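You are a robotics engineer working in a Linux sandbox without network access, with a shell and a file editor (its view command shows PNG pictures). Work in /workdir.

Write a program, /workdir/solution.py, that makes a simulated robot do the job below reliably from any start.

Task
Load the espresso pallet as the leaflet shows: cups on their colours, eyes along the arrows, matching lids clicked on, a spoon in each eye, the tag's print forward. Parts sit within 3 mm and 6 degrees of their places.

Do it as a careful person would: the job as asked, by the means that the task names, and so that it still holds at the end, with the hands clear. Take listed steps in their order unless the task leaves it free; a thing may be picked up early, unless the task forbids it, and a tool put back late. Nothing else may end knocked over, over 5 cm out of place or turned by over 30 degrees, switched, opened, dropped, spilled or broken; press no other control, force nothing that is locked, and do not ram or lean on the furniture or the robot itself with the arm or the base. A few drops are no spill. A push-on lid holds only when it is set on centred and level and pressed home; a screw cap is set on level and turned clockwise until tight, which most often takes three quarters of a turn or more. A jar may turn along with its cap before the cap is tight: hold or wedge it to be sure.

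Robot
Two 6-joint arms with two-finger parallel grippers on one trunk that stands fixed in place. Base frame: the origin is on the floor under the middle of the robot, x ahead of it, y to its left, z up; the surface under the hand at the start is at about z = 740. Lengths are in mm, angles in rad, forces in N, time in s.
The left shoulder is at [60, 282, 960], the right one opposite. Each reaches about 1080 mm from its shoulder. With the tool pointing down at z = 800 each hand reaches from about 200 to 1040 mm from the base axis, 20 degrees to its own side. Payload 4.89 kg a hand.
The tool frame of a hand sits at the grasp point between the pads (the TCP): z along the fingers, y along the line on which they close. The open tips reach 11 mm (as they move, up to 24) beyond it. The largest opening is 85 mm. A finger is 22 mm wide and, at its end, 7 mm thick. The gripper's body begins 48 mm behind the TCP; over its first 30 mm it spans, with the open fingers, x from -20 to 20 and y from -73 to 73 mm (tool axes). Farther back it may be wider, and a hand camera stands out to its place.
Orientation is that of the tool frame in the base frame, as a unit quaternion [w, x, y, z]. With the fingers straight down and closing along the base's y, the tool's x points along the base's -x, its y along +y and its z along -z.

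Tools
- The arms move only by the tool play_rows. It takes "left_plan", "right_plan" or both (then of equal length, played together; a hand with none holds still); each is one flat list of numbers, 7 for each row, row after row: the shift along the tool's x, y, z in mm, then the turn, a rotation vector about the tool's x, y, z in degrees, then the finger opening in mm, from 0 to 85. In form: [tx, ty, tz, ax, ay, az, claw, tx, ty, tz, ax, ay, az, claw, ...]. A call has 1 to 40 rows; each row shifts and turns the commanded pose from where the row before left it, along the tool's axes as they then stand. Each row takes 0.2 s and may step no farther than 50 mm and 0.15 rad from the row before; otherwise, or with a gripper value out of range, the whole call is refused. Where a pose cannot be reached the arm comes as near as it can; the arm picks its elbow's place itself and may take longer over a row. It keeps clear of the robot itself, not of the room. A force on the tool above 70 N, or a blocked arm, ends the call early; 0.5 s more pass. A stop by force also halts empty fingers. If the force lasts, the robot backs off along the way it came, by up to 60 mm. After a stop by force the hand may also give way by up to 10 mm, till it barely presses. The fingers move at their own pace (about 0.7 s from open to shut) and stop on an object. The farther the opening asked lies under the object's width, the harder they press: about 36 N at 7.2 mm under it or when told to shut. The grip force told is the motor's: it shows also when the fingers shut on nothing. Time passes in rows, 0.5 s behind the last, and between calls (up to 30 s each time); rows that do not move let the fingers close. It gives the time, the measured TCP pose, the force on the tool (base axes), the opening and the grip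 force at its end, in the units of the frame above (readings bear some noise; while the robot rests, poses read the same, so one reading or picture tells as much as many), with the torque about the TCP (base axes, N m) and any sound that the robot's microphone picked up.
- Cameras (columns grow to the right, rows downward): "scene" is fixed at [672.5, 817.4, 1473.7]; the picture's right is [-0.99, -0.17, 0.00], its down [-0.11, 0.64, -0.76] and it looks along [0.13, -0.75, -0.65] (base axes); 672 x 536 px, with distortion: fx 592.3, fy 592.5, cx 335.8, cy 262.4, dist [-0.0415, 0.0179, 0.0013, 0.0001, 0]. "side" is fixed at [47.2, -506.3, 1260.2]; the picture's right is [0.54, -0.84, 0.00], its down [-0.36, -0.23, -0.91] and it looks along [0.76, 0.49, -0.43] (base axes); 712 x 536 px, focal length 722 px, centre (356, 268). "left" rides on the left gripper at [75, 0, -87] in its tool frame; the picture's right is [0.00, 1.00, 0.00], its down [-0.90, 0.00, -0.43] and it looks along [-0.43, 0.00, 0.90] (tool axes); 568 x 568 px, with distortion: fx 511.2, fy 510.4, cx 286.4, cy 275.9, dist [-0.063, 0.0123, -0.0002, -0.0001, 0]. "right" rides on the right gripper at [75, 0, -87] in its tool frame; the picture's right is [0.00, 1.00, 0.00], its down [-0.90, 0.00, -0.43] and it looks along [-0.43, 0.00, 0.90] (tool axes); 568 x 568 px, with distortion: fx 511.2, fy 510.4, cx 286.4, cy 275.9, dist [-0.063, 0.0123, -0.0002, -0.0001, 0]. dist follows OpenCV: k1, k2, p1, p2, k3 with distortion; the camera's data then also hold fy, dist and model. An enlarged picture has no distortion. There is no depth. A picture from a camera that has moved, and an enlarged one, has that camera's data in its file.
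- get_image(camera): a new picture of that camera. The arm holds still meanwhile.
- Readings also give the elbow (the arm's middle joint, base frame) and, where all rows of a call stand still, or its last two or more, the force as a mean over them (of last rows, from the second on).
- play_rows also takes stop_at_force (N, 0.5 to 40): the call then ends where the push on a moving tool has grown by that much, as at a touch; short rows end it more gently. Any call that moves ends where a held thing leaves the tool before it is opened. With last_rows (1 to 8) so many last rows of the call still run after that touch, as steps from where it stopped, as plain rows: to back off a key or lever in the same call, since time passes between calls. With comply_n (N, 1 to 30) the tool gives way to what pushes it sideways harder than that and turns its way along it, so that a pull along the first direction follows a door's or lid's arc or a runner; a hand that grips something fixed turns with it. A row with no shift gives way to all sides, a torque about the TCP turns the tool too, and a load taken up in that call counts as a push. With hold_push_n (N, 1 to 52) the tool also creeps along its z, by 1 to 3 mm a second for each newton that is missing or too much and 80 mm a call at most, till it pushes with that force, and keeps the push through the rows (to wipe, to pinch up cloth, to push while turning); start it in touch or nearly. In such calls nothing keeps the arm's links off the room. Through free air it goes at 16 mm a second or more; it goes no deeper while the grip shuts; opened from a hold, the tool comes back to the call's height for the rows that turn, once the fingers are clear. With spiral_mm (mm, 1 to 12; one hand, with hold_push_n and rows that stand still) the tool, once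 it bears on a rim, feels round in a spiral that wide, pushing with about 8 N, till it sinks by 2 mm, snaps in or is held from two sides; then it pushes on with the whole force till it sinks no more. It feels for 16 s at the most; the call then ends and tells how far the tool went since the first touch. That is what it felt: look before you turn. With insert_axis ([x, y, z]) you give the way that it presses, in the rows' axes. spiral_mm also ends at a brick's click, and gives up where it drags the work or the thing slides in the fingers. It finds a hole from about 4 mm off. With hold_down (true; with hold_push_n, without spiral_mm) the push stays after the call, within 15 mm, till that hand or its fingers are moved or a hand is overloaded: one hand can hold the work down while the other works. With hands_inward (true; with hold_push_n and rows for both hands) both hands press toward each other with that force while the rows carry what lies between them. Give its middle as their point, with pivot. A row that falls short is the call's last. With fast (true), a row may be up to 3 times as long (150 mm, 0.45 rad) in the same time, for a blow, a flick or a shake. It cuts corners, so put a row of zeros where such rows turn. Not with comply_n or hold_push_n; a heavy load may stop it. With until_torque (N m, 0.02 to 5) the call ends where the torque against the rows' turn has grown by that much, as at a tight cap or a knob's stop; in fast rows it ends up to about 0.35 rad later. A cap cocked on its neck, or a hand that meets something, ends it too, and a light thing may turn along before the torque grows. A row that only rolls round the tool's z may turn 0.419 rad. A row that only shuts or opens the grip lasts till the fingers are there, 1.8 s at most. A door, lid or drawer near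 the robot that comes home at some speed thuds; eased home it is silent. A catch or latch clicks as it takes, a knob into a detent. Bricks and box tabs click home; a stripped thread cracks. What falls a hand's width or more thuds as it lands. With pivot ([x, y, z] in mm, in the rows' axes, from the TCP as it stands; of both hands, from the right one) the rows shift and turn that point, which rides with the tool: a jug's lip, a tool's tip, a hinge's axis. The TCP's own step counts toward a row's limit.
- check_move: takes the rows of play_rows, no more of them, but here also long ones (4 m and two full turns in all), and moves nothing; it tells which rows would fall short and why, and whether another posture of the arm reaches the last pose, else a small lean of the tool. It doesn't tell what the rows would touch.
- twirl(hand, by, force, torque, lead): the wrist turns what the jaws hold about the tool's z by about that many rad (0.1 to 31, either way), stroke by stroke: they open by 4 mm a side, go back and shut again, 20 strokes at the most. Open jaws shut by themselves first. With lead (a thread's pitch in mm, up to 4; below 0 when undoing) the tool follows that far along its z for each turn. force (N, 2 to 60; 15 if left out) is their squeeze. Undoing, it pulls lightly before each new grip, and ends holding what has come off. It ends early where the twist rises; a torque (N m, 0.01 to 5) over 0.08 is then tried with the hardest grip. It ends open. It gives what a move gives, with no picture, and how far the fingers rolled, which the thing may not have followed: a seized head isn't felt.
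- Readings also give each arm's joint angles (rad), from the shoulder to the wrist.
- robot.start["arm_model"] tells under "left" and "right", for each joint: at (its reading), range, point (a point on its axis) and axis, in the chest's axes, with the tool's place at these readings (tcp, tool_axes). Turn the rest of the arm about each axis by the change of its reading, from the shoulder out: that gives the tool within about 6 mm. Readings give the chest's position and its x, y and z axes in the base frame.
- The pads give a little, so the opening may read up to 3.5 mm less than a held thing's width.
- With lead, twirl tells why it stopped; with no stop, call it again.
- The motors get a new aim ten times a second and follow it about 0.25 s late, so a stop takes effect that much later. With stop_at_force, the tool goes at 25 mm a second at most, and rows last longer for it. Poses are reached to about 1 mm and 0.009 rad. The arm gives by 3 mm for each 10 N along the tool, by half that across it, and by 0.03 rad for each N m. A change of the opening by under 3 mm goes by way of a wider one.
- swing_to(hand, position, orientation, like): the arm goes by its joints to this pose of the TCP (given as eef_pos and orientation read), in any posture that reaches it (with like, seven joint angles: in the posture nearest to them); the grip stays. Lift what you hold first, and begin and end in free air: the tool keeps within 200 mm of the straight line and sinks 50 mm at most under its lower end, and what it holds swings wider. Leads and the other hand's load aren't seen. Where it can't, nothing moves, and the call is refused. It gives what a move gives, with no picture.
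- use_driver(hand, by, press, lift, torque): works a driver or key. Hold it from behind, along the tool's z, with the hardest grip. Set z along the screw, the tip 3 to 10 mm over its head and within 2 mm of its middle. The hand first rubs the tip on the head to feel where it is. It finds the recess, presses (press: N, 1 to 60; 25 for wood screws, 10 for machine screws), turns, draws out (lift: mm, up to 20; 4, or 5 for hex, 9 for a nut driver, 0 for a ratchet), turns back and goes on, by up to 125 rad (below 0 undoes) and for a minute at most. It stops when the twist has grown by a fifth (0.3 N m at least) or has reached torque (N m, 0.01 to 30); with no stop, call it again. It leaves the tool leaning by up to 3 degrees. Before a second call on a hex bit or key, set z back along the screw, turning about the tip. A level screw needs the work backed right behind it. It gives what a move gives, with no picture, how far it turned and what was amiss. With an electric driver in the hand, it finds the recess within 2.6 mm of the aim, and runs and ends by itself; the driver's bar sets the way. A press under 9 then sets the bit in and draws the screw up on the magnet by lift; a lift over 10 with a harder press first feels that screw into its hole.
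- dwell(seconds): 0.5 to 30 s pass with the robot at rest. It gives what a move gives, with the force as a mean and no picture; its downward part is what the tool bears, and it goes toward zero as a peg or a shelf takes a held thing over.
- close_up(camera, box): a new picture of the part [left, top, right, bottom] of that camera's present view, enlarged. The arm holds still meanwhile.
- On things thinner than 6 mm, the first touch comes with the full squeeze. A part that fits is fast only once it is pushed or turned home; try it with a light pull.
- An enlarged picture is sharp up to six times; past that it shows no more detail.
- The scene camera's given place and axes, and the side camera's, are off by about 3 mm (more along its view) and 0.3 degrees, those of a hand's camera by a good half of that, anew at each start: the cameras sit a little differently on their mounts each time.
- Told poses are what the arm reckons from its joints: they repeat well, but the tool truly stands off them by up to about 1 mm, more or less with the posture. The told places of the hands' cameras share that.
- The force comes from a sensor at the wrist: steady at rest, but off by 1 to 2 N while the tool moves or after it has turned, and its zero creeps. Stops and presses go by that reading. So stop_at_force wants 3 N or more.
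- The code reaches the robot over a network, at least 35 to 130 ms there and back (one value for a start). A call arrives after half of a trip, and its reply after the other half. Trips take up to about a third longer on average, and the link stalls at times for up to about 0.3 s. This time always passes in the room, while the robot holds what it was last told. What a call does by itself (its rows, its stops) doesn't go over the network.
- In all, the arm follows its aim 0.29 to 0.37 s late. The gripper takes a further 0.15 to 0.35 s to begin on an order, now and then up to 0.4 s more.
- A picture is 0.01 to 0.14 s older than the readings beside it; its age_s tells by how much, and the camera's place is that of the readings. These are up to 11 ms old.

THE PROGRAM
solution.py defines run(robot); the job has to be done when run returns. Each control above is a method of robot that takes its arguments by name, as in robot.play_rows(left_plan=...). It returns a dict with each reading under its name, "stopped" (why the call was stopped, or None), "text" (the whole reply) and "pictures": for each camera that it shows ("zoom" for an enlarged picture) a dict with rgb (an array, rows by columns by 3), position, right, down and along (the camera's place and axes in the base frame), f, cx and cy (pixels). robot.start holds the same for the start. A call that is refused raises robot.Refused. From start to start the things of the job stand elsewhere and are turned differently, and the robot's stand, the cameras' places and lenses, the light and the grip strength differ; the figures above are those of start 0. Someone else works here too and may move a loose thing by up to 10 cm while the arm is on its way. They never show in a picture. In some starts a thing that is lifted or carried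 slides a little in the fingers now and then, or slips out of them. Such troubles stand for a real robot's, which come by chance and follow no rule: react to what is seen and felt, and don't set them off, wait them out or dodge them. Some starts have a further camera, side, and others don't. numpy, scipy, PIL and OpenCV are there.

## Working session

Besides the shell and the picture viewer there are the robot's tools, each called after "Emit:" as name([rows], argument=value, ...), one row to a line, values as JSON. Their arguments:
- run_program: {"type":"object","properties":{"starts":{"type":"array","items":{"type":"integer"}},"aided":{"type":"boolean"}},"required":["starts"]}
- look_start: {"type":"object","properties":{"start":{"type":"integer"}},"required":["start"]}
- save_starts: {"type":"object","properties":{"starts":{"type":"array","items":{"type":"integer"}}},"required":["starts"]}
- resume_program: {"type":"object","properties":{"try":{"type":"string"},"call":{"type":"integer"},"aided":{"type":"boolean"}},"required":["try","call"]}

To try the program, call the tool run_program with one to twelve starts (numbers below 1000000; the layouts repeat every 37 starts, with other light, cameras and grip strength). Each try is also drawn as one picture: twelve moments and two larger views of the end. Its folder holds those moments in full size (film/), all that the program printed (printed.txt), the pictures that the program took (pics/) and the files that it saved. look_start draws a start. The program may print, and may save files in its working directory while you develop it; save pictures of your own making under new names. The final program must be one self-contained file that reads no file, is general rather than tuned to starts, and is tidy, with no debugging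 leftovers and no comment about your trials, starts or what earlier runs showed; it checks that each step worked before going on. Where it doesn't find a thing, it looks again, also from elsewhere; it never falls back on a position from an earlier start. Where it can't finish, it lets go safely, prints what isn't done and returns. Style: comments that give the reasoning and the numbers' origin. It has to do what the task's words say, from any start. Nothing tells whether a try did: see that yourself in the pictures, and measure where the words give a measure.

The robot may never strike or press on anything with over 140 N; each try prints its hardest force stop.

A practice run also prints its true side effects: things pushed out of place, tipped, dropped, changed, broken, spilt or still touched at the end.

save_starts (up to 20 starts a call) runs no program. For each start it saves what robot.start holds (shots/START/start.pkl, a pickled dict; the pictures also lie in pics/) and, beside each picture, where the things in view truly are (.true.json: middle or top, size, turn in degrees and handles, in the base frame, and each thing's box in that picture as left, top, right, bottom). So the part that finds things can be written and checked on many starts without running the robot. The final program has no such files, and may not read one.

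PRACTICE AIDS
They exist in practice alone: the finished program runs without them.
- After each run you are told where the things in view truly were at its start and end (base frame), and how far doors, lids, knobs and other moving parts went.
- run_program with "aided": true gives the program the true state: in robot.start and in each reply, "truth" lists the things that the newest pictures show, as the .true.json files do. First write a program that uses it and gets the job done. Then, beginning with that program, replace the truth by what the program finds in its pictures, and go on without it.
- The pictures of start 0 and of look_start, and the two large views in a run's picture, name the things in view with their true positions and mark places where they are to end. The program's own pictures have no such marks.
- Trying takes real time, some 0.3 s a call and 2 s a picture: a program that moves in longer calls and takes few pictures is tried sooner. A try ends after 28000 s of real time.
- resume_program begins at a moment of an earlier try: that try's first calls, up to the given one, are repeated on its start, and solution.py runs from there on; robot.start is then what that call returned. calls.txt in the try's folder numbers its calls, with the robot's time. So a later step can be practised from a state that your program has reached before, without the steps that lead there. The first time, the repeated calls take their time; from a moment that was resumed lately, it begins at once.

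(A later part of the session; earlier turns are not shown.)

```bash
cd /workdir; cat dev/p5_planning.py
```

```text
# ---------------------------------------------------------------- the arms

SIDES = {"left": 1, "right": -1}
SHOULDER = np.array([60.0, 420.0, 960.0])
UPPER_ARM, FOREARM, WRIST_OFFSET, WRIST_LINK, TOOL_LENGTH = 425.0, 392.0, 134.0, 100.0, 242.0


def arm_axes(side, azimuth, pitch):
    """The arm plane's outward direction, its inward normal, and the wrist link's direction."""
    c, s = np.cos(azimuth)[..., None], np.sin(azimuth)[..., None]
    out = c * X + s * Y
    pitch = np.asarray(pitch)[..., None]
    return out, side * (s * X - c * Y), np.cos(pitch) * out - np.sin(pitch) * Z


def posture(side, tools):
    """Azimuth, shoulder, elbow, wrist pitch, swing and roll for tool poses, with the elbow up."""
    x, z = tools[..., :3, 0], tools[..., :3, 2]
    wrist = tools[..., :3, 3] - TOOL_LENGTH * z - SHOULDER * (1, side, 1)
    span = np.maximum(length(wrist[..., :2]), WRIST_OFFSET)
    azimuth = np.arctan2(wrist[..., 1], wrist[..., 0]) + side * np.arcsin(WRIST_OFFSET / span)
    out, inward, _ = arm_axes(side, azimuth, 0)
    pitch = np.arctan2(-(z * out).sum(-1), -z[..., 2])
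    link = arm_axes(side, azimuth, pitch)[2]
    joint = wrist - WRIST_LINK * link
    far, high = (joint * out).sum(-1), joint[..., 2]
    bend = (far ** 2 + high ** 2 - UPPER_ARM ** 2 - FOREARM ** 2) / (2 * UPPER_ARM * FOREARM)
    elbow = np.arccos(np.clip(bend, -1, 1))
    shoulder = np.arctan2(far, high) - np.arctan2(FOREARM * np.sin(elbow),
                                                  UPPER_ARM + FOREARM * np.cos(elbow))
    swing = np.arccos(np.clip((z * inward).sum(-1), -1, 1))
    roll = np.arctan2((np.cross(x, link) * z).sum(-1), -(link * x).sum(-1))
    return np.stack([azimuth, shoulder, elbow, pitch, swing, roll], -1)


def skeleton(side, joints):
    """The tool pose of one posture, and balls (x, y, z, radius) over forearm and wrist."""
    azimuth, shoulder, elbow, pitch, swing, roll = joints
    out, inward, link = arm_axes(side, azimuth, pitch)
    bend = SHOULDER * (1, side, 1) + UPPER_ARM * (np.sin(shoulder) * out + np.cos(shoulder) * Z)
    end = bend + FOREARM * (np.sin(shoulder + elbow) * out + np.cos(shoulder + elbow) * Z)
    joint = end + WRIST_OFFSET * inward
    wrist = joint + WRIST_LINK * link
    z = np.cos(swing) * inward - np.sin(swing) * (np.sin(pitch) * out + np.cos(pitch) * Z)
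    x = -np.cos(roll) * link - np.sin(roll) * np.cross(z, link)
    centres = [(bend + 3 * end) / 4, end, (end + joint) / 2, joint, joint - 30 * link, wrist]
    return (pose(wrist + TOOL_LENGTH * z, np.column_stack([x, np.cross(z, x), z])),
            np.column_stack([centres, np.full(len(centres), 62.0)]))


def strain(side, tools):
    """How awkward tool poses are for an arm; infinite near a joint's end or a singular pose."""
    azimuth, _, elbow, _, swing, roll = np.moveaxis(posture(side, tools), -1, 0)
    lean = np.degrees(np.arccos(np.clip(-tools[..., 2, 2], -1, 1)))
    # The roll ends at 3.05 rad, and with the elbow at 0.3 rad only 9 mm of reach are left.
    fine = ((elbow > 0.3) & (elbow < 2.6) & (np.abs(swing - np.pi / 2) < 1.1)
            & (np.abs(roll) < 2.95) & (np.abs(azimuth) < 1.3) & (lean < 56))
    cost = ((lean / 35) ** 2 + (np.maximum(0.65 - elbow, 0) / 0.3) ** 2 + 0.03 * roll ** 2
            + 0.3 * azimuth ** 2)
    return np.where(fine, cost, np.inf)


def raised(tool, height):
    return shift(0, 0, height) @ tool


def within_reach(side, tool):
    """The pose, drawn toward the shoulder as far as it takes to leave the elbow bent."""
    while (joints := posture(side, tool))[2] < 0.3:
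        tool = pose(-3 * arm_axes(side, joints[0], 0)[0] - 0.5 * Z) @ tool
    return tool


# ---------------------------------------------------------------- room to move

def surface_points(solid, spacing=7.0):
    if solid.radii:
        heights = np.linspace(solid.low[2], solid.high[2], 5)
        points = np.vstack([circle(solid.radius(z), z, 20) for z in heights])
    else:
        points = grid(*(np.linspace(a, b, int(np.ceil((b - a) / spacing)) + 1)
                        for a, b in zip(solid.low, solid.high)))
    return apply(solid.frame, points)


def as_balls(points, radius=0.0):
    return np.column_stack([points, np.full(len(points), radius)])


@functools.lru_cache(None)
def hand_balls(opening):
    """The hand as balls in the tool frame: fingers, links, palm, body, cable box and camera."""
    fingers = [surface_points(solid, spacing)
               for solid, spacing in zip(finger_solids(opening), (8, 10, 17) * 2)]
    return np.vstack([as_balls(np.vstack(fingers)),
                      as_balls(grid([0], np.linspace(-52, 52, 7), [-68, -88]), 22),
                      as_balls(grid([0], [0], [-110, -140, -170, -200]), 44),
                      [(-36, 0, -101, 28), (52, 0, -108, 20), (80, 0, -99, 28)]])


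def arm_balls(side, tool, opening, load=None):
    """The whole arm's balls in the base frame; load holds more of them in the tool frame."""
    balls = hand_balls(round(opening))
    balls = balls if load is None else np.vstack([balls, load])
    return np.vstack([np.column_stack([apply(tool, balls[:, :3]), balls[:, 3]]),
                      skeleton(side, posture(side, tool))[1]])


def clearance(balls, solids, enough=25.0):
    """The least gap between balls and solids, up to enough."""
    least = enough
    for solid in solids:
        near = balls[length(balls[:, :3] - solid.centre) - balls[:, 3] < solid.reach + least]
        if len(near):
            least = min(least, (solid.distance(near[:, :3]) - near[:, 3]).min())
    return least


def route(side, start, end, opening, load, solids, floor):
    """Tool poses from start to end: straight up, across by the joints, straight down.

    The way across is the lowest that clears the solids and keeps everything above floor.
    """
    near = length((end - start)[:2, 3]) < 25 and length(rotation_vector(inv(start) @ end)) < 0.3
    best = 3, None
    for level in min(start[2, 3], end[2, 3]) + np.arange(0, 330, 15):
        ends = [within_reach(side, raised(tool, max(level - tool[2, 3], 0)))
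                for tool in (start, end)]
        a, b = (posture(side, tool) for tool in ends)
        # Every other pose becomes a row, which may be 50 mm and 0.15 rad long.
        rows = int(max(length((ends[1] - ends[0])[:3, 3]) / 40, np.abs(b - a).max() / 0.12)) + 1
        way = [skeleton(side, a + share * (b - a))[0] for share in np.linspace(0, 1, 2 * rows + 1)]
        balls = np.vstack([arm_balls(side, tool, opening, load) for tool in way])
        gap = clearance(balls, solids)
        if near and gap > 2:
            return [end, end]
        gap = min(gap, (balls[:, 2] - balls[:, 3]).min() - floor)
        if gap > best[0]:
            # The arm lags and would cut the corners, so it waits a row at each.
            best = gap, way[:1] + way[::2] + way[-1:] + [end]
        if gap >= 14:
            break
    return best[1]


def viewpoints(side, target, distance, pitch, aside=0):
    """Tool poses that look at a point, the best first; aside walks round it, in degrees."""
    way = target - SHOULDER * (1, side, 1)
    azimuth = np.degrees(np.arctan2(way[1], way[0]))
    # The fingers fill the picture's lower corners, so the target goes 4 degrees above its middle.
    sight = inv(CAMERA @ turn(X, 4) @ shift(0, 0, distance))
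    options = [(more + abs(round_) / 2, turn(Z, azimuth + aside + round_) @ turn(Y, -pitch - more))
               for more in range(0, 50, 5) for round_ in (0, -20, 20, -40, 40)]
    tools = [pose(target) @ rotation @ DOWN @ pose(rotation=CAMERA[:3, :3])
             @ turn(X, 4) @ sight for _, rotation in sorted(options, key=lambda pair: pair[0])]
    return [tool for tool in tools if strain(side, tool) < 4]


# ---------------------------------------------------------------- grips

# Grips are approached from this far above, which also draws a spoon out of its 44 mm holder.
HOVER = 54.0
# The lid leaves the fingers no room to take a spoon all the way: it slides the last bit alone.
DROP = {"spoon": 17.0}
Grip = collections.namedtuple("Grip", "tool width opening cost")
Move = collections.namedtuple("Move", "hand grip end final")


def pinch(azimuth, pitch, top, depth, width, opening, cost=0.0):
    """A grip across a part's axis at height top, whose pads reach at most depth below that.

    The hand is pitched about the line on which it closes. The contact then moves toward the
    pad's lower corner, so as to stay 7 mm or more inside both of the edges that meet there.
    """
    c, s = np.cos(np.radians(pitch)), abs(np.sin(np.radians(pitch)))
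    if abs(pitch) <= 60:
        from_side = min(11, max(11 - 4 * abs(pitch) / 45, depth / (c + s)))
        from_tip = (depth - from_side * s) / c
    else:
        from_side, from_tip = min(depth, 11), 11
    contact = shift(np.sign(pitch) * (11 - from_side), 0, tip_depth(width) - from_tip)
    tool = turn(Z, azimuth) @ shift(0, 0, top) @ turn(Y, -pitch) @ DOWN @ inv(contact)
    return Grip(tool, width, opening, cost)


def both_ways(*pitches):
    return (0,) + pitches + tuple(-pitch for pitch in pitches)


GRIPS = {
    # By the rim: 9 mm deep passes over the eye, 16 mm deep leaves more room for error. The steep
    # pitches are for a cup that lies on its side.
    "cup": [pinch(azimuth, pitch, CUP_HEIGHT, depth, 2 * CUP_RIM, 72, cost)
            for azimuth in ALL_ROUND for depth, cost in ((16, 0), (9.2, 0.6))
            for pitch in both_ways(10, 20, 30, 38, 45, 68, 83, 98, 113)],
    # By the skirt, with the pads 1.5 mm over the lid's lower edge, or more where it leans.
    "lid": [pinch(azimuth, pitch, LID_SKIRT, depth, 2 * LID_RADIUS, 76, cost)
            for azimuth in ALL_ROUND for depth, cost in ((9, 0), (7, 0.8))
            for pitch in both_ways(8, 16, 24, 32, 40)],
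    "spoon": [pinch(azimuth, pitch, 70, 21.5, 4.8, 20)
              for azimuth in (0, 180) for pitch in both_ways(5, 10, 15, 20, 25, 30, 35, 40)],
    "tag": [pinch(azimuth, pitch, 36, 20, 50, 66)
            for azimuth in (0, 180) for pitch in both_ways(10, 20, 30, 40)]}


def crowding(bench, part, frame, hand, grip, obstacles, least=2.4):
    """The cost of how near a grip and its approach come to things; infinite if they may touch."""
    shut, opened = (arm_balls(SIDES[hand], frame @ grip.tool, opening)
                    for opening in (grip.width, grip.opening))
    if clearance(np.vstack([shut, opened]), bench.floors, 1) < least / 3:
        return np.inf
    balls = np.vstack([shut] + [opened + (0, 0, height, 0) for height in (0, 10, 22, 36, HOVER)])
    if part.kind == "cup":
        # An eye that hasn't been seen may be anywhere round the band.
        eye = [EYE, EYE_NECK] if part.eye_seen else [cone((42, EYE_TOP), (45, 45))]
        obstacles = obstacles + [solid.at(frame) for solid in eye]
    gap = clearance(balls, obstacles, 9)
    return np.inf if gap < least else ((9 - gap) / 5) ** 2


def cheapest_way(costs, goal_count):
    """The (place, choice) pairs of the cheapest way from place 0 to a goal, in up to four moves.

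    costs holds what each choice of hand and grip costs at each place: start, goals, stops.
    """
    places = np.arange(len(costs))
    to_go = np.where((places > 0) & (places <= goal_count), 0, np.inf)
    stages, best, least = [], None, np.inf
    # One more move counts as much as two rather awkward grips.
    while len(stages) < 4 and least > 4 * (len(stages) + 1):
        ends = costs + to_go[:, None]
        totals = costs + ends.min(0) + 4
        stages.append((totals.argmin(1), ends.argmin(0)))
        if totals[0].min() < least:
            best, least = list(stages), totals[0].min()
        to_go = np.where(places > goal_count, totals.min(1), np.inf)
    way, place = [], 0
    for choice_at, end_of in reversed(best or []):
        choice = choice_at[place]
        way += [(place, choice), (end_of[choice], choice)]
        place = end_of[choice]
    return way


def plan_move(bench, part, start, choices, held=False):
    """The first move on a part's way from start to its place, or None if there is no way.

    choices lists hands with grips; a part that is held keeps the first of them for this move.
    Reach is worked out for every choice at once. Room is slow to work out, so that is done only
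    for the way that leads so far, and what is untested counts for more as the search goes on.
    """
    goals, stops = bench.goals(part), bench.stops(part, start)
    frames = np.array([start] + [raised(goal, DROP.get(part.kind, 0)) for goal in goals] + stops)
    tools = frames[:, None] @ np.array([grip.tool for _, grip in choices])
    sides = np.array([SIDES[hand] for hand, _ in choices])
    costs = np.tile([float(grip.cost) for _, grip in choices], (len(frames), 1))
    for side in SIDES.values():
        some = tools[:, sides == side]
        costs[:, sides == side] += np.maximum(strain(side, some), strain(side, raised(some, HOVER)))
    untested, surcharge, obstacles = np.isfinite(costs), 0.0, bench.obstacles(part)
    if held:
        costs[0], costs[0, 0], untested[0] = np.inf, 0, False
    while way := cheapest_way(costs + surcharge * untested, len(goals)):
        if not any(untested[pair] for pair in way):
            place, choice = way[1]
            return Move(*choices[choice], frames[place], len(way) == 2)
        for place, choice in (pair for pair in way if untested[pair]):
            costs[place, choice] += crowding(bench, part, frames[place], *choices[choice], obstacles)
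            untested[place, choice] = False
            if np.isinf(costs[place, choice]):
                break
        else:
            surcharge += 0.03
    return None
```

```bash
cd /workdir; cat dev/p6_acting.py dev/debug.py
```

```text
# ---------------------------------------------------------------- moving an arm

class Setback(Exception):
    """A step didn't work; the part is looked at again and the step is repeated."""


class Arm:
    """One arm with its camera. aim is the commanded pose, from which all rows are counted."""

    def __init__(self, robot, hand):
        self.robot, self.hand, self.side = robot, hand, SIDES[hand]
        self.reading, self.claw = robot.start, 85.0
        self.aim = self.measured()
        self.mount = camera_mount(robot.start["pictures"][hand])
        self.rest = shift(430, 450 * self.side, 1030) @ DOWN
        self.part = self.grip = None
        self.snapped = False

    def measured(self):
        w, x, y, z = self.reading[self.hand + "_orientation"]
        return pose(self.reading[self.hand + "_eef_pos"],
                    Rotation.from_quat([x, y, z, w]).as_matrix())

    def width(self):
        return self.reading[self.hand + "_width"]

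    def holds(self):
        """Whether the part is between the fingers; the pads may give by 3.5 mm."""
        return self.part is not None and -3.6 < self.width() - self.grip.width < 2.5

    def play(self, tools, claw=None, step=46.0, **options):
        """Go through these poses in rows of at most step mm. Tells whether a touch ended it."""
        self.claw = self.claw if claw is None else claw
        poses = [self.aim]
        for tool in tools:
            last, change = poses[-1], inv(poses[-1]) @ tool
            count = int(max(length(change[:3, 3]) / step, length(rotation_vector(change)) / 0.145))
            poses += [blend(last, tool, (k + 1) / (count + 1)) for k in range(count + 1)]
        for first in range(0, len(poses) - 1, 40):
            batch = poses[first:first + 41]
            changes = [inv(a) @ b for a, b in zip(batch, batch[1:])]
            rows = [float(value) for change in changes for value in (
                *change[:3, 3], *np.degrees(rotation_vector(change)), self.claw)]
            self.reading = self.robot.play_rows(**{self.hand + "_plan": rows}, **options)
            self.aim = batch[-1]
            self.snapped |= "snap" in self.reading.get("heard", "")
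            if why := self.reading["stopped"]:
                self.aim = self.measured()
                if "as much as was asked" not in why:
                    raise Setback(why)
                # After a touch the aim lies on the row's line, as far along as the tool got.
                way = unit(batch[-1][:3, 3] - batch[0][:3, 3])
                self.aim = pose(way * (way @ (self.aim - batch[0])[:3, 3])) @ batch[0]
                return True
        return False

    def lower(self, tool, force, slowly=5.0):
        """Go on down to a pose, the last mm slowly, till a touch. Gives the height that is left."""
        # Friction keeps the joints up to 1 mm behind, alike all the way down: aim past that.
        lag = pose(np.clip((self.aim - self.measured())[:3, 3], -1.2, 1.2) * (1, 1, 0))
        above = self.aim[2, 3] - tool[2, 3]
        heights = np.concatenate([np.arange(above - 4.5, slowly, -4.5), np.arange(slowly, -0.1, -1)])
        self.play([lag @ raised(tool, height) for height in heights[heights < above]],
                  stop_at_force=force)
        return self.measured()[2, 3] - tool[2, 3]

    def wrench(self):
        return np.array([self.reading[self.hand + name]
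                         for name in ("_wrist_force", "_wrist_torque")], float)

    def set_claw(self, claw):
        self.play([self.aim], claw)

    def look(self, point=None, size=None):
        """A new picture; with a point, an enlarged one of size mm round it."""
        if point is None:
            picture = self.robot.get_image(camera=self.hand)["pictures"][self.hand]
        else:
            lens = self.robot.start["pictures"][self.hand]
            p = apply(inv(self.aim @ CAMERA), point)
            half, side = lens["f"] * size / 2 / p[2], len(lens["rgb"])
            centre = np.clip(lens["f"] * p[:2] / p[2] + (lens["cx"], lens["cy"]), half, side - half)
            box = [int(value) for value in np.clip([*(centre - half), *(centre + half)], 0, side)]
            picture = self.robot.close_up(camera=self.hand, box=box)["pictures"]["zoom"]
        return View(picture, min(self.width(), 85), self.mount)


# ---------------------------------------------------------------- the job

# Where to look for cups and lids, in the pallet's frame: the usual places first.
SURVEY = [(-105, 240), (95, 310), (-105, -240), (95, -310), (-130, 0), (-80, 430), (-80, -430),
          (220, 400), (220, -400), (110, 90), (110, -90)]


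class Job:
    def __init__(self, robot):
        self.arms = {hand: Arm(robot, hand) for hand in SIDES}
        self.bench = None

    # ---- getting about

    def travel(self, arm, tool, claw=None):
        """Take a hand to a pose by a free way, after the other has gone to its rest."""
        other = self.arms["right" if arm.hand == "left" else "left"]
        if tool is not arm.rest and length((other.aim - other.rest)[:3, 3]) > 30:
            self.travel(other, other.rest)
        # A cup on the board is 70 mm tall. Staying above that also clears one that has been moved.
        solids, floor = [], PLATE_HEIGHT + TABLE_TOP + 70
        if self.bench:
            solids = self.bench.obstacles(arm.part) + self.bench.floors
        load = arm.part and as_balls(apply(inv(arm.grip.tool), skin(arm.part.kind)))
        opening = arm.grip.width if arm.part else max(arm.width(), claw or 0)
        way = route(arm.side, arm.aim, tool, min(opening, 85), load, solids, floor)
        if way is None:
            raise Setback("there is no free way for the hand")
        arm.play(way, claw)
        if length((arm.measured() - tool)[:3, 3]) > 4:
            arm.aim = arm.measured()
            raise Setback("the hand fell short of its pose")

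    def view_of(self, point, distance, pitch, aside=0):
        """Look at a point with the arm that is better placed for it."""
        solids = self.bench.obstacles() + self.bench.floors if self.bench else []
        # An arm that is out already keeps the work up to 60 mm across the middle.
        arms = sorted(self.arms.values(), key=lambda arm: -arm.side * point[1] - 120 * (
            length((arm.aim - arm.rest)[:3, 3]) > 30))
        for arm in arms:
            for tool in viewpoints(arm.side, point, distance, pitch, aside):
                if clearance(arm_balls(arm.side, tool, 85), solids) > 20:
                    self.travel(arm, tool, 85)
                    return arm.look()
        raise Setback("the place can't be looked at")

    # ---- finding

    def find_bench(self):
        for x, y in ((850, 0), (750, 250), (750, -250), (1000, 200), (1000, -200), (650, 0)):
            pallet = find_pallet(self.view_of(np.array([x, y, PLATE_HEIGHT]), 620, 12))
            if pallet is not None:
                break
        else:
            raise Setback("the pallet isn't to be seen")
        bench = Bench(pallet)
        for aside in (0, 15, -15):
            view = self.view_of(apply(pallet, (250, 0, 70)), 700, 32, aside)
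            bench.leaflet = find_leaflet(view, bench)
            if bench.leaflet is not None:
                break
        else:
            raise Setback("the leaflet's stand isn't to be seen")
        self.bench = bench
        closer = find_pallet(self.view_of(apply(pallet, (-15, 0, 0)), 330, 0))
        self.bench = Bench(pallet if closer is None else closer)
        self.bench.leaflet = bench.leaflet

    def search(self, first=()):
        """Look for all cups and lids whose places are unknown: at the first places, then all over."""
        bench = self.bench
        best = {part: 0.33 for part in bench.parts if part.kind in ATTITUDES and part.frame is None}
        places = [*first, *(apply(bench.pallet, (x, y, 0)) for x, y in SURVEY)]
        for aside in (0, 35, -35):
            for place in places:
                # True finds score 0.4 to 0.95, the cloths and half-hidden parts less than 0.5.
                if all(sure > (0.52 if aside == 0 else 0.33) for sure in best.values()):
                    return
                view = self.view_of(place, 480, 18, aside)
                for colour in {part.colour for part in best}:
                    for sure, part, frame in spot(view, bench, colour):
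                        if sure > best.get(part, 1):
                            best[part], part.frame, part.eye_seen = sure, frame, False

    def track(self, view, part):
        """Bring a part's pose up to date from a near picture. Tells whether it is still there."""
        bench, others = self.bench, self.bench.obstacles(part)
        if part.kind in ("spoon", "tag"):
            frame, share = refit(view, part, part.frame, [1.5, 1.5, 0.5, 1, 1, 2], 3, others)
        elif bench.gap_below(part.kind, part.frame) > 5:
            frame, share = refit(view, part, part.frame, [2, 2, 1.5, 3, 3, 3], 4, others)
        else:
            frame, share = settle(view, bench, part, part.frame, others)
        if share < 0.42 and part.kind in ATTITUDES:
            finds = [find for find in spot(view, bench, part.colour) if find[1] is part]
            share, _, frame = max(finds, key=lambda find: find[0], default=(0, None, None))
            part.eye_seen = False
        if share < 0.35:
            part.last, part.frame = part.middle(), None
            return False
        if part.kind == "cup":
            turned, seen = turn_to_eye(view, frame, others)
            if seen or not part.eye_seen:
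                frame, part.eye_seen = turned, seen
        part.frame = frame
        return True

    def inspect(self, view, part):
        """Look at a part that was just put down, and measure it against what it sits in."""
        bench = self.bench
        if not self.track(view, part):
            raise Setback("it isn't where it was put")
        if part.kind in ("cup", "tag"):
            seat, seen = bench.pallet, fit_pallet(view, bench, bench.loose_solids())
        else:
            cup, lid = bench.cups[part.colour], bench.lids[part.colour]
            seat = cup.frame
            seen, _ = fit_lidded(view, cup, lid, bench.obstacles(cup, lid))
        part.frame = seat @ inv(seen) @ part.frame

    def locate(self, part):
        """Make sure that a part's pose is known, and for a cup try to see its eye."""
        if part.frame is None:
            self.search([] if part.last is None else [part.last])
        for aside in (0, 60):
            if part.frame is not None and part.kind == "cup" and not part.eye_seen:
                self.track(self.view_of(part.middle(), 230, 0, aside), part)
        if part.frame is None:
            raise Setback("it isn't to be seen")

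    # ---- picking and placing

    def plan(self, part):
        choices = [(hand, grip) for hand in SIDES for grip in GRIPS[part.kind]]
        # A spoon has 17 degrees of play in its holder, so the fingers may twist it a little.
        for twist in (0, 11, -11) if part.kind == "spoon" else (0,):
            start = part.frame @ turn(Z, twist)
            if move := plan_move(self.bench, part, start, choices):
                return move, turn(Z, twist)
        raise Setback("no grip leads to its place")

    def pick(self, part):
        """Take a part, after a last look from right above it. Gives the planned move."""
        move, twist = self.plan(part)
        arm, grip, planned = self.arms[move.hand], move.grip, part.frame
        self.travel(arm, raised(planned @ twist @ grip.tool, HOVER), grip.opening)
        if not self.track(arm.look(), part):
            raise Setback("it is no longer where it was")
        frame = part.frame @ twist
        tool, change = frame @ grip.tool, inv(planned) @ part.frame
        if (length(change[:3, 3]) > 12 or length(rotation_vector(change)) > 0.2
                or posture(arm.side, tool)[2] < 0.2 or np.isinf(crowding(
                    self.bench, part, frame, arm.hand, grip, self.bench.obstacles(part), 1))):
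            raise Setback("it lies otherwise than it seemed")
        arm.play([raised(tool, HOVER - 14)])
        if arm.lower(tool, 6, slowly=2) > 2.5:
            raise Setback("the fingers met something")
        arm.set_claw(0)
        arm.part, arm.grip = part, grip
        part.last, part.frame = part.middle(), None
        if not arm.holds():
            raise Setback("the fingers missed it")
        arm.play([raised(arm.aim, HOVER)], step=20)
        return move

    def measure_hold(self, view, arm):
        """See how the part really sits between the fingers. The pads centre it across them."""
        part, held = arm.part, view.tool @ inv(arm.grip.tool)
        doubt = {"cup": [3, 0.6, 2, 2, 5, 2], "lid": [3, 0.4, 2, 1, 4, 1],
                 "spoon": [1, 0.3, 0.7, 1, 2, 0], "tag": [1.5, 0.3, 1.5, 0.7, 3, 2]}[part.kind]
        frame, share = refit(view, part, held, doubt, 3.5, axes=view.tool)
        if share < 0.6:
            # It may have slid: search farther.
            slid = refit(view, part, held, np.multiply(doubt, [3, 1, 4, 1, 3, 1]), 10, axes=view.tool)
            frame, share = slid if slid[1] > share + 0.08 else (frame, share)
        if part.kind == "cup":
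            turned, seen = turn_to_eye(view, frame, ())
            if seen or not part.eye_seen:
                frame, part.eye_seen = turned, seen
        arm.grip = arm.grip._replace(tool=inv(frame) @ view.tool)
        return part.solids(frame)

    def aim_at_goal(self, view, part, held):
        """The shift that takes a part's place to where this view, which shows the part, has it."""
        bench = self.bench
        if part.kind in ("cup", "tag"):
            return fit_pallet(view, bench, bench.loose_solids() + held) @ inv(bench.pallet)
        cup, lid = bench.cups[part.colour], bench.lids[part.colour]
        others = bench.obstacles(cup, lid) + held
        if part.kind == "spoon":
            frame, seen = fit_lidded(view, cup, lid, others)
            found, share, _ = fit(view, eye_outline, frame, [0.4, 0.4, 0, 0, 0, 1], 0.8,
                                  own=SHAPES["cup"], others=others + lid.solids())
            return (found if seen else frame) @ inv(cup.frame)
        frame, share = refit(view, cup, cup.frame, [1.5, 1.5, 0, 0, 0, 0], 3, others)
        return frame @ inv(cup.frame) if share > 0.4 else np.eye(4)

    def carry(self, arm, move):
        """Bring the held part over the end of its move. Gives the move, and its end as seen."""
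        part = arm.part
        for _ in range(4):
            if move is None:
                choices = [(arm.hand, arm.grip)] + [
                    (hand, grip) for hand in SIDES for grip in GRIPS[part.kind]]
                move = plan_move(self.bench, part, arm.aim @ inv(arm.grip.tool), choices, True)
                if move is None:
                    break
            self.travel(arm, raised(move.end @ arm.grip.tool, HOVER - 10))
            view = arm.look()
            held = self.measure_hold(view, arm)
            end = self.aim_at_goal(view, part, held) @ move.end if move.final else move.end
            tool = end @ arm.grip.tool
            change = inv(raised(arm.aim, 10 - HOVER)) @ tool
            if (length(rotation_vector(change)) < 0.2 and posture(arm.side, tool)[2] > 0.2
                    and abs(posture(arm.side, tool)[5]) < 3.03 and np.isfinite(crowding(
                        self.bench, part, end, arm.hand, arm.grip, self.bench.obstacles(part), 0))):
                return move, end
            move = None
        raise Setback("it can't be set down as it is held")

    def put_down(self, arm, end):
        """Lower a cup or lid till it all but stands; pressed down, it would twist as it is let go."""
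        tool = raised(end @ arm.grip.tool, 0.5)
        arm.play([raised(tool, 24)])
        left = arm.lower(tool, 4, slowly=4)
        if left > 5:
            arm.play([raised(tool, HOVER - 10)])
            raise Setback("it met something on its way down")
        if arm.reading["stopped"]:
            arm.play([raised(arm.aim, 1.2)])

    def press_lid(self, arm, end):
        """Set the lid on its cup and press till it clicks.

        It rests 2 mm above its seat and clicks at about 11 N; from 25 N on it would slide in the
        fingers. If it is 1 mm or more off the middle, its skirt lands on the rim, 8 mm up.
        """
        tool = end @ arm.grip.tool
        arm.play([raised(tool, 18)])
        arm.snapped = False
        arm.lower(raised(tool, 2), 3, slowly=8)
        zero = arm.wrench()
        for _ in range(16):
            arm.play([raised(arm.aim, -3.5)], step=1.8)
            force, torque = arm.wrench() - zero
            above = arm.measured()[2, 3] - tool[2, 3]
            if arm.snapped:
                arm.part.clicked = True
                arm.play([raised(arm.aim, arm.measured()[2, 3] - arm.aim[2, 3])])
                return
            if force[2] > 21 or above < -5:
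                break
            if force[2] > 3 and above > 5:
                # The torque tells on which side it has landed; that is the way to the middle.
                contact = arm.measured()[:3, 3] + 1000 * np.cross(force, torque) / (force @ force)
                way = unit((contact - end[:3, 3])[:2])
                lifted = raised(arm.aim, above + 3 + tool[2, 3] - arm.aim[2, 3])
                arm.play([lifted, shift(*way, 0) @ lifted])
        arm.play([raised(tool, HOVER - 10)], step=10)
        raise Setback("it didn't click")

    def insert(self, arm, move, end):
        """Thread a spoon or the tag into its slot, aiming anew from just above the mouth."""
        part = arm.part
        depth = SLOT.high[2] if part.kind == "tag" else SPOON_HANG - move.final * DROP["spoon"]
        for _ in range(4):
            arm.play([raised(end @ arm.grip.tool, depth + rise) for rise in (12, 6)], step=15)
            view = arm.look(end[:3, 3] + (depth + 12) * Z, 100)
            held = self.measure_hold(view, arm)
            end = self.aim_at_goal(view, part, held) @ move.end if move.final else end
            tool = end @ arm.grip.tool
            if arm.lower(raised(tool, depth - 5), 3, slowly=9) < 1.5:
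                if arm.lower(tool, 5, slowly=1) < depth / 3:
                    return end
        raise Setback("it doesn't go into its slot")

    def release(self, arm, end):
        part, opening = arm.part, arm.grip.opening
        arm.part = None
        part.frame = end
        arm.set_claw(opening if part.kind != "spoon" else 12)
        arm.play([raised(arm.aim, HOVER)], step=15)

    def advance(self, part):
        """Make one move with a part, to its place or to a stop on the way, and look at it."""
        arm = next((arm for arm in self.arms.values() if arm.part is part), None)
        move = None
        if arm is None:
            self.locate(part)
            if self.in_place(part):
                return
            move = self.pick(part)
            arm = self.arms[move.hand]
        move, end = self.carry(arm, move)
        if part.kind in ("spoon", "tag"):
            end = raised(self.insert(arm, move, end), -move.final * DROP.get(part.kind, 0))
        elif part.kind == "lid" and move.final:
            self.press_lid(arm, end)
        else:
            self.put_down(arm, end)
        self.release(arm, end)
        arm.set_claw(70)
        self.inspect(arm.look(), part)

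    def in_place(self, part):
        """Whether it was last seen in its place, with a margin on the task's 3 mm and 6 degrees."""
        far, turned = self.bench.misfit(part)
        if part.kind == "cup":
            return far < 2.2 and turned < 3 and part.eye_seen
        return far < 3 and turned < 6 and (part.clicked or part.kind != "lid")

    def recover(self):
        """After a setback: let go of nothing, and lift the hands clear of the work."""
        for arm in self.arms.values():
            if arm.part and not arm.holds():
                part, arm.part = arm.part, None
                part.last, part.eye_seen = apply(arm.aim, (0, 0, 0)) * (1, 1, 0) + PLATE_HEIGHT * Z, False
                arm.set_claw(arm.grip.opening)
            if arm.aim[2, 3] < PLATE_HEIGHT + 110:
                arm.play([within_reach(arm.side, raised(arm.aim, 40))], step=15)

    def load(self, part):
        for _ in range(7):
            if self.in_place(part):
                return
            try:
                self.advance(part)
            except Setback as why:
                print(f"{part}: {why}")
                self.recover()
        raise Setback(f"the {part} isn't in its place")

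    def steps(self):
        cups, lids = self.bench.cups, self.bench.lids
        return [parts[colour] for row in (("blue", "orange"), ("red", "yellow"))
                for parts in (cups, lids) for colour in row] + self.bench.spoons + [self.bench.tag]

    def do(self):
        self.find_bench()
        self.search()
        for part in self.steps():
            self.load(part)


def run(robot):
    job = Job(robot)
    try:
        job.do()
    except Setback as why:
        print(f"Not done: {why}")
    for arm in job.arms.values():
        job.travel(arm, arm.rest)


# ================================================================ DEBUG (development only)
import pickle, time, traceback
np.set_printoptions(precision=1, suppress=True, linewidth=200)
LOG = open("log.txt", "w")
STATE = {"call": 0, "t": 0.0, "truth": [], "ctx": [], "views": []}
def note(*a):
    LOG.write(f"[{STATE['call']:3d} {STATE['t']:5.1f}] " + " ".join(str(x) for x in a) + "\n"); LOG.flush()
def brief(f):
    return "None" if f is None else f"{f[:3, 3]} h{heading(f):.1f} T{tilt(f):.1f}"
class Spy:
    def __init__(self, robot):
        self._r, self.start, self.Refused = robot, robot.start, robot.Refused
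    def __getattr__(self, name):
        def call(**k):
            rep = getattr(self._r, name)(**k)
            STATE["call"] += 1; STATE["t"] = rep.get("t", STATE["t"])
            if "truth" in rep and rep.get("pictures"): STATE["truth"] = rep["truth"]
            if name == "play_rows":
                h = "left" if "left_plan" in k else "right"
                rows = np.array(k[h + "_plan"]).reshape(-1, 7)
                opts = {a: b for a, b in k.items() if not a.endswith("_plan")}
                note("   play", h[0], len(rows), "claw", rows[-1, 6], opts or "", "->", np.array(rep[h + "_eef_pos"]), "Tq", np.array(rep[h + "_wrist_torque"]) * 100, "w", rep[h + "_width"], "F", np.array(rep[h + "_wrist_force"]), (rep["stopped"] or "")[:110], ("HEARD " + rep["heard"]) if "heard" in rep else "")
            return rep
        return call
TN = {"cup": "espresso cup", "lid": "espresso lid", "spoon": "tasting spoon", "tag": "batch tag"}
def versus(kind, f):
    if f is None: return ""
    c = apply(f, (9, 0, 31) if kind == "cup" else MIDDLES[kind])
    ts = [t for t in STATE["truth"] if t["name"] == TN[kind]]
    if not ts: return ""
    t = min(ts, key=lambda t: length(np.array(t["centre"]) - c))
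    off = {"cup": 0, "lid": 0, "spoon": 90, "tag": 90}[kind]
    return f"| err {c - t['centre']} yaw {(heading(f) - t['yaw'] - off + 180) % 360 - 180:.1f} trueT {t['tilt']}"
def wrap(cls, name, after=None, before=None):
    old = getattr(cls, name)
    def new(self, *a, **k):
        if before: before(self, *a, **k)
        r = old(self, *a, **k)
        if after: after(self, r, *a, **k)
        return r
    setattr(cls, name, new)
def looked(self, view, *a, **k):
    view.call = STATE["call"]
    b = STATE["job"].bench
    STATE["views"].append(dict(call=STATE["call"], hand=self.hand, opening=min(self.width(), 85), mount=self.mount, zoom=bool(a), truth=STATE["truth"], held=self.part and (str(self.part), self.grip),
        bench=b and dict(pallet=b.pallet, leaflet=b.leaflet, parts={str(p): dict(vars(p)) for p in b.parts})))
    if self.part: STATE["views"][-1]["held"] = (str(self.part), tuple(self.grip))
    pickle.dump(STATE["views"], open("views.pkl", "wb"))
wrap(Arm, "look", looked)
wrap(Job, "__init__", lambda s, r, *a: (STATE.update(job=s), note("mounts", [x.mount[:3, 3] for x in s.arms.values()])))
wrap(Job, "find_bench", lambda s, r: note("pallet", brief(s.bench.pallet), "leaflet", brief(s.bench.leaflet)))
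wrap(Job, "search", lambda s, r, *a: [note("found", p, brief(p.frame)) for p in s.bench.parts[:8]])
wrap(Job, "track", lambda s, r, v, p: note("track", p, r, brief(p.frame), "eye" if p.eye_seen else "", "share %.2f" % STATE.get("share", 0), versus(p.kind, p.frame), "misfit", np.array(s.bench.misfit(p)) if s.bench.misfit(p)[0] < 20 else ""))
wrap(Job, "plan", lambda s, r, p: note("PLAN", p, r[0].hand, "final" if r[0].final else "stop", brief(r[0].end), "lean %.0f/%.0f" % (180 - tilt(p.frame @ r[0].grip.tool), 180 - tilt(r[0].end @ r[0].grip.tool)), "cost", r[0].grip.cost))
def held_after(s, r, v, arm):
    f = v.tool @ inv(arm.grip.tool); d = inv(v.tool) @ f @ STATE["grip0"]
    m = np.array(MIDDLES[arm.part.kind]); mv = apply(inv(arm.grip.tool), m) - apply(inv(STATE["grip0"]), m)
    note("hold", arm.part, "moved", mv, np.degrees(rotation_vector(d)), "share %.2f" % STATE.get("share", 0), versus(arm.part.kind, f))
wrap(Job, "measure_hold", held_after, lambda s, v, arm: STATE.update(grip0=arm.grip.tool))
wrap(Job, "aim_at_goal", lambda s, r, v, p, h: note("goal", p, "shift", apply(r, s.bench.goals(p)[0][:3, 3]) - s.bench.goals(p)[0][:3, 3], "turn %.1f" % heading(r), versus("cup", r @ s.bench.cups[p.colour].frame) if p.kind in ("lid", "spoon") else ""))
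wrap(Job, "inspect", lambda s, r, v, p: note("INSPECT", p, np.array(s.bench.misfit(p)), "ok" if s.in_place(p) else "NOT OK"))
wrap(Arm, "lower", lambda s, r, t, *a, **k: note("   lowered: off", (s.measured() - t)[:3, 3], "lag before", STATE["lag"]), lambda s, *a, **k: STATE.update(lag=(s.measured() - s.aim)[:3, 3]))
_refit = refit
def refit(*a, **k):
    r = _refit(*a, **k); STATE["share"] = r[1]; return r
_print = print
def print(*a):
    note("PRINT", *a); _print(f"[{STATE['call']}]", *[str(x)[:90] for x in a])
_run = run
def run(robot):
    try:
        _run(Spy(robot))
    except Exception:
        note(traceback.format_exc()); raise
    finally:
        _print("calls", STATE["call"], "t", STATE["t"], "cpu", round(time.process_time()))
```

```bash
cd /workdir; ls runs/009_start22 runs/009_start22/pics | head -40; grep -n "spoon" runs/009_start22/log.txt | grep -v found | cut -c1-220 | head -40; cat t_sub.py t_v.py t_lib.py t_p.py
```

```text
runs/009_start22:
calls.txt
film
film.png
log.txt
pics
printed.txt
solution.py
views.pkl

runs/009_start22/pics:
000_left.json
000_left.png
000_right.json
000_right.png
000_scene.json
000_scene.png
000_side.json
000_side.png
004_left.json
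004_left.png
006_left.json
006_left.png
009_left.json
009_left.png
011_left.json
011_left.png
014_left.json
014_left.png
017_left.json
017_left.png
021_right.json
021_right.png
024_right.json
024_right.png
026_right.json
026_right.png
030_left.json
030_left.png
033_left.json
207:[163 296.3] PLAN blue spoon left final [869.   98.9 791. ] h-179.9 T0.0 lean 5/5 cost 0.0
211:[167 312.8] track blue spoon True [ 714.3 -115.1  752. ] h-0.2 T0.2  share 0.92 | err [-0.6 -0.2 -0. ] yaw -0.2 trueT 0 misfit 
218:[173 325.8] hold blue spoon moved [0.3 0.  0.1] [ 0.1  1.3 -0. ] share 0.98 | err [-0.7  0.3 -1.2] yaw 0.1 trueT 0
219:[173 325.8] goal blue spoon shift [ 1.  -0.8 -1.2] turn 0.5 | err [-0.8  1.  -1.2] yaw 0.5 trueT 0
221:[175 327.2] hold blue spoon moved [0.1 0.1 0. ] [0.1 0.2 0. ] share 0.93 | err [-0.9 -0.3 -1.3] yaw -0.5 trueT 2
222:[175 327.2] goal blue spoon shift [ 1.3 -0.9 -1.2] turn 0.7 | err [-0.3  0.8 -1.2] yaw 0.7 trueT 0
230:[181 336.6] track blue spoon True [871.9  98.1 772.8] h-179.0 T1.6  share 0.92 | err [-1.   0.4 -1.3] yaw 1.0 trueT 0 misfit [2.4 1.8]
231:[181 336.6] INSPECT blue spoon [0.8 3. ] ok
232:[181 336.6] PLAN orange spoon right final [869.6 -67.6 791. ] h0.6 T0.0 lean 5/5 cost 0.0
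235:[184 347.3] track orange spoon True [ 714.8 -164.4  752. ] h0.2 T0.7  share 0.95 | err [-0.2  0.1 -0. ] yaw 0.2 trueT 0 misfit 
242:[189 356.4] PRINT orange spoon: stopped in row 10 (right hand): the held thing left the tool; the commanded pose is now the measured one
252:[190 357.7] PRINT orange spoon: it isn't to be seen
261:[190 357.7] PRINT orange spoon: it isn't to be seen
270:[190 357.7] PRINT orange spoon: it isn't to be seen
279:[190 357.7] PRINT orange spoon: it isn't to be seen
288:[190 357.7] PRINT orange spoon: it isn't to be seen
297:[190 357.7] PRINT orange spoon: it isn't to be seen
298:[190 357.7] PRINT Not done: the orange spoon isn't in its place
def sub(path, pairs):
    s=open(path).read()
    for a,b in pairs:
        if isinstance(a,tuple):
            i=s.index(a[0]); j=s.index(a[1],i) if a[1] else len(s); s=s[:i]+b+s[j:]
        else:
            assert a in s,a; s=s.replace(a,b)
    open(path,'w').write(s)
from t_lib import *
from PIL import Image
def views(run):
    vs=pickle.load(open(f'/workdir/runs/{run}/views.pkl','rb'))
    fs=sorted([p for p in glob.glob(f'/workdir/runs/{run}/pics/*.png') if not os.path.basename(p).startswith('000')],key=lambda p:int(os.path.basename(p).split('_')[0]))
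    for v,f in zip(vs,fs[-len(vs):] if len(fs)>=len(vs) else fs): v['file']=f
    return {v['call']:v for v in vs}
def picture(f):
    j=json.load(open(f[:-4]+'.json'))
    j['rgb']=np.array(Image.open(f).convert('RGB'))
    return j
def getview(V,call):
    v=V[call]
    return View(picture(v['file']),v['opening'],v['mount']),v
def benchof(v):
    b=Bench(v['bench']['pallet']); b.leaflet=v['bench']['leaflet']
    for p in b.parts: vars(p).update(v['bench']['parts'][str(p)])
    return b
def crop(view,im,p,r,z):
    c=view.project(p)*z; h=int(r*view.scale(p)*z)
    M=np.float32([[1,0,h-c[0]],[0,1,h-c[1]]]); return cv2.warpAffine(im,M,(2*h,2*h))
def hiders(view,v,*without):
    if not v['bench']: return []
    b=benchof(v); others=[s for p in b.parts if str(p) not in without for s in p.solids()]
    if v['held']:
        k=v['held'][0].split()[-1]; others+=[s.at(view.tool@inv(v['held'][1][0])) for s in SHAPES[k]]
    return others
import glob,pickle,json,os,sys
src=''.join(open(f).read() for f in sorted(glob.glob('/workdir/dev/p[0-9]_*.py')))
open('/workdir/built.py','w').write(src)
from built import *
np.set_printoptions(precision=1,suppress=True,linewidth=160)
def loadd(run,name,mount=None):
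    d=pickle.load(open(f'/workdir/runs/{run}/{name}.pkl','rb')); return View(list(d['pictures'].values())[0],d.get('w',85),mount),d
def draw(view,outline,frame,own=(),others=(),im=None,z=1):
    if im is None: im=cv2.resize((view.image**.8*255).astype(np.uint8),None,fx=z,fy=z,interpolation=cv2.INTER_CUBIC)
    e=visible_edges(view,outline,frame,own,others)
    if len(e[0]):
        n,o,s=match_edges(view,frame,e,2.5)
        for p,oo,ss in zip(view.project(apply(frame,e[0])),o,s):
            cv2.circle(im,tuple(((p+.5)*z*16-8).astype(int)),int(16*1.3),(0,255,0) if ss>.5 and abs(oo)<1.8 else (255,0,255),-1,cv2.LINE_AA,4)
    return im
def sheet(ims,cols,size,out='/workdir/v/a.png'):
    ims=[cv2.resize(i,(size,size),interpolation=cv2.INTER_AREA) for i in ims]
    while len(ims)%cols: ims.append(ims[0]*0)
    cv2.imwrite(out,np.vstack([np.hstack(ims[i:i+cols]) for i in range(0,len(ims),cols)])[...,::-1])
RUNS=[os.path.basename(r) for r in sorted(glob.glob('/workdir/runs/007_*'))]
from t_lib import *
import time
def truth(s):
    th={}
    for c in ['scene','right','left','side']:
        try: j=json.load(open(f'shots/{s}/pics/000_{c}.true.json'))
        except: continue
        for t in j['things']: th[(t['name'],tuple(t['centre']))]=t
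    return list(th.values())
def bench_of(s,rng):
    th=truth(s); tag=[t for t in th if t['name']=='batch tag'][0]
    b=Bench(shift(tag['centre'][0]+115,tag['centre'][1]-220,768))
    b.leaflet=b.pallet@shift(205,0,-28)
    cs=list(RINGS); rng.shuffle(cs)
    for c,t in zip(cs,[t for t in th if t['name']=='espresso cup']):
        if t['tilt']<20: f=pose(t['centre'])@turn(Z,t['yaw'])@shift(-9,0,-31)
        elif t['tilt']<70: f=pose(t['centre'])@turn(Z,t['yaw'])@turn(Y,57)@shift(-9,0,-31)
        else: f=pose(t['centre'])@turn(Z,rng.uniform(0,360))@turn(Y,83)@turn(Z,rng.choice([-68,68]))@shift(-9,0,-31)
        b.cups[c].frame=b.set_down('cup',f)
    rng.shuffle(cs)
    for c,t in zip(cs,[t for t in th if t['name']=='espresso lid']):
        f=pose(t['centre']); r=np.array(t['centre'])-b.pallet[:3,3]
        if t['tilt']:
            o=np.array([np.sign(r[0]+15)*(abs(r[0]+15)>140),np.sign(r[1])*(abs(r[1])>335),0.])
            if not o.any(): o=np.array([np.sign(r[0]),0,0.])
            f=f@turn(np.cross(Z,o),t['tilt'])
        b.lids[c].frame=b.set_down('lid',f@shift(0,0,-7))
    return b
if __name__=='__main__':
  rng=np.random.default_rng(int(sys.argv[1]))
  for s in range(37):
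    b=bench_of(s,rng); t0=time.time(); out=[]
    for c,sp in zip(RINGS,b.spoons): sp.colour=c
    order=[b.cups['blue'],b.cups['orange'],b.lids['blue'],b.lids['orange'],b.cups['red'],b.cups['yellow'],b.lids['red'],b.lids['yellow']]+b.spoons+[b.tag]
    for p in order:
        goals=b.goals(p); o=''
        rel=[raised(g,17) for g in goals] if p.kind=='spoon' else goals
        for k in range(5):
            m=plan_move(p.kind,p.frame,rel,b.stops(p),b.floors,b.obstacles(p))
            if m is None: o+='FAIL'; break
            hand,grip,end,final=m
            o+=f"{hand[0]}{int(round(180-tilt(end@grip.tool)))}"
            load=as_balls(apply(inv(grip.tool),skin(p.kind)))
            w=route(SIDES[hand],raised(p.frame@grip.tool,HOVER),raised(end@grip.tool,HOVER),grip.width,load,b.obstacles(p)+b.floors,812)
            if w is None: o+='NOROUTE'
            p.frame=end
            if final: break
        p.frame=goals[0]; out.append(o)
    print(s,b.pallet[:2,3],' '.join(out),round(time.time()-t0,1))
```

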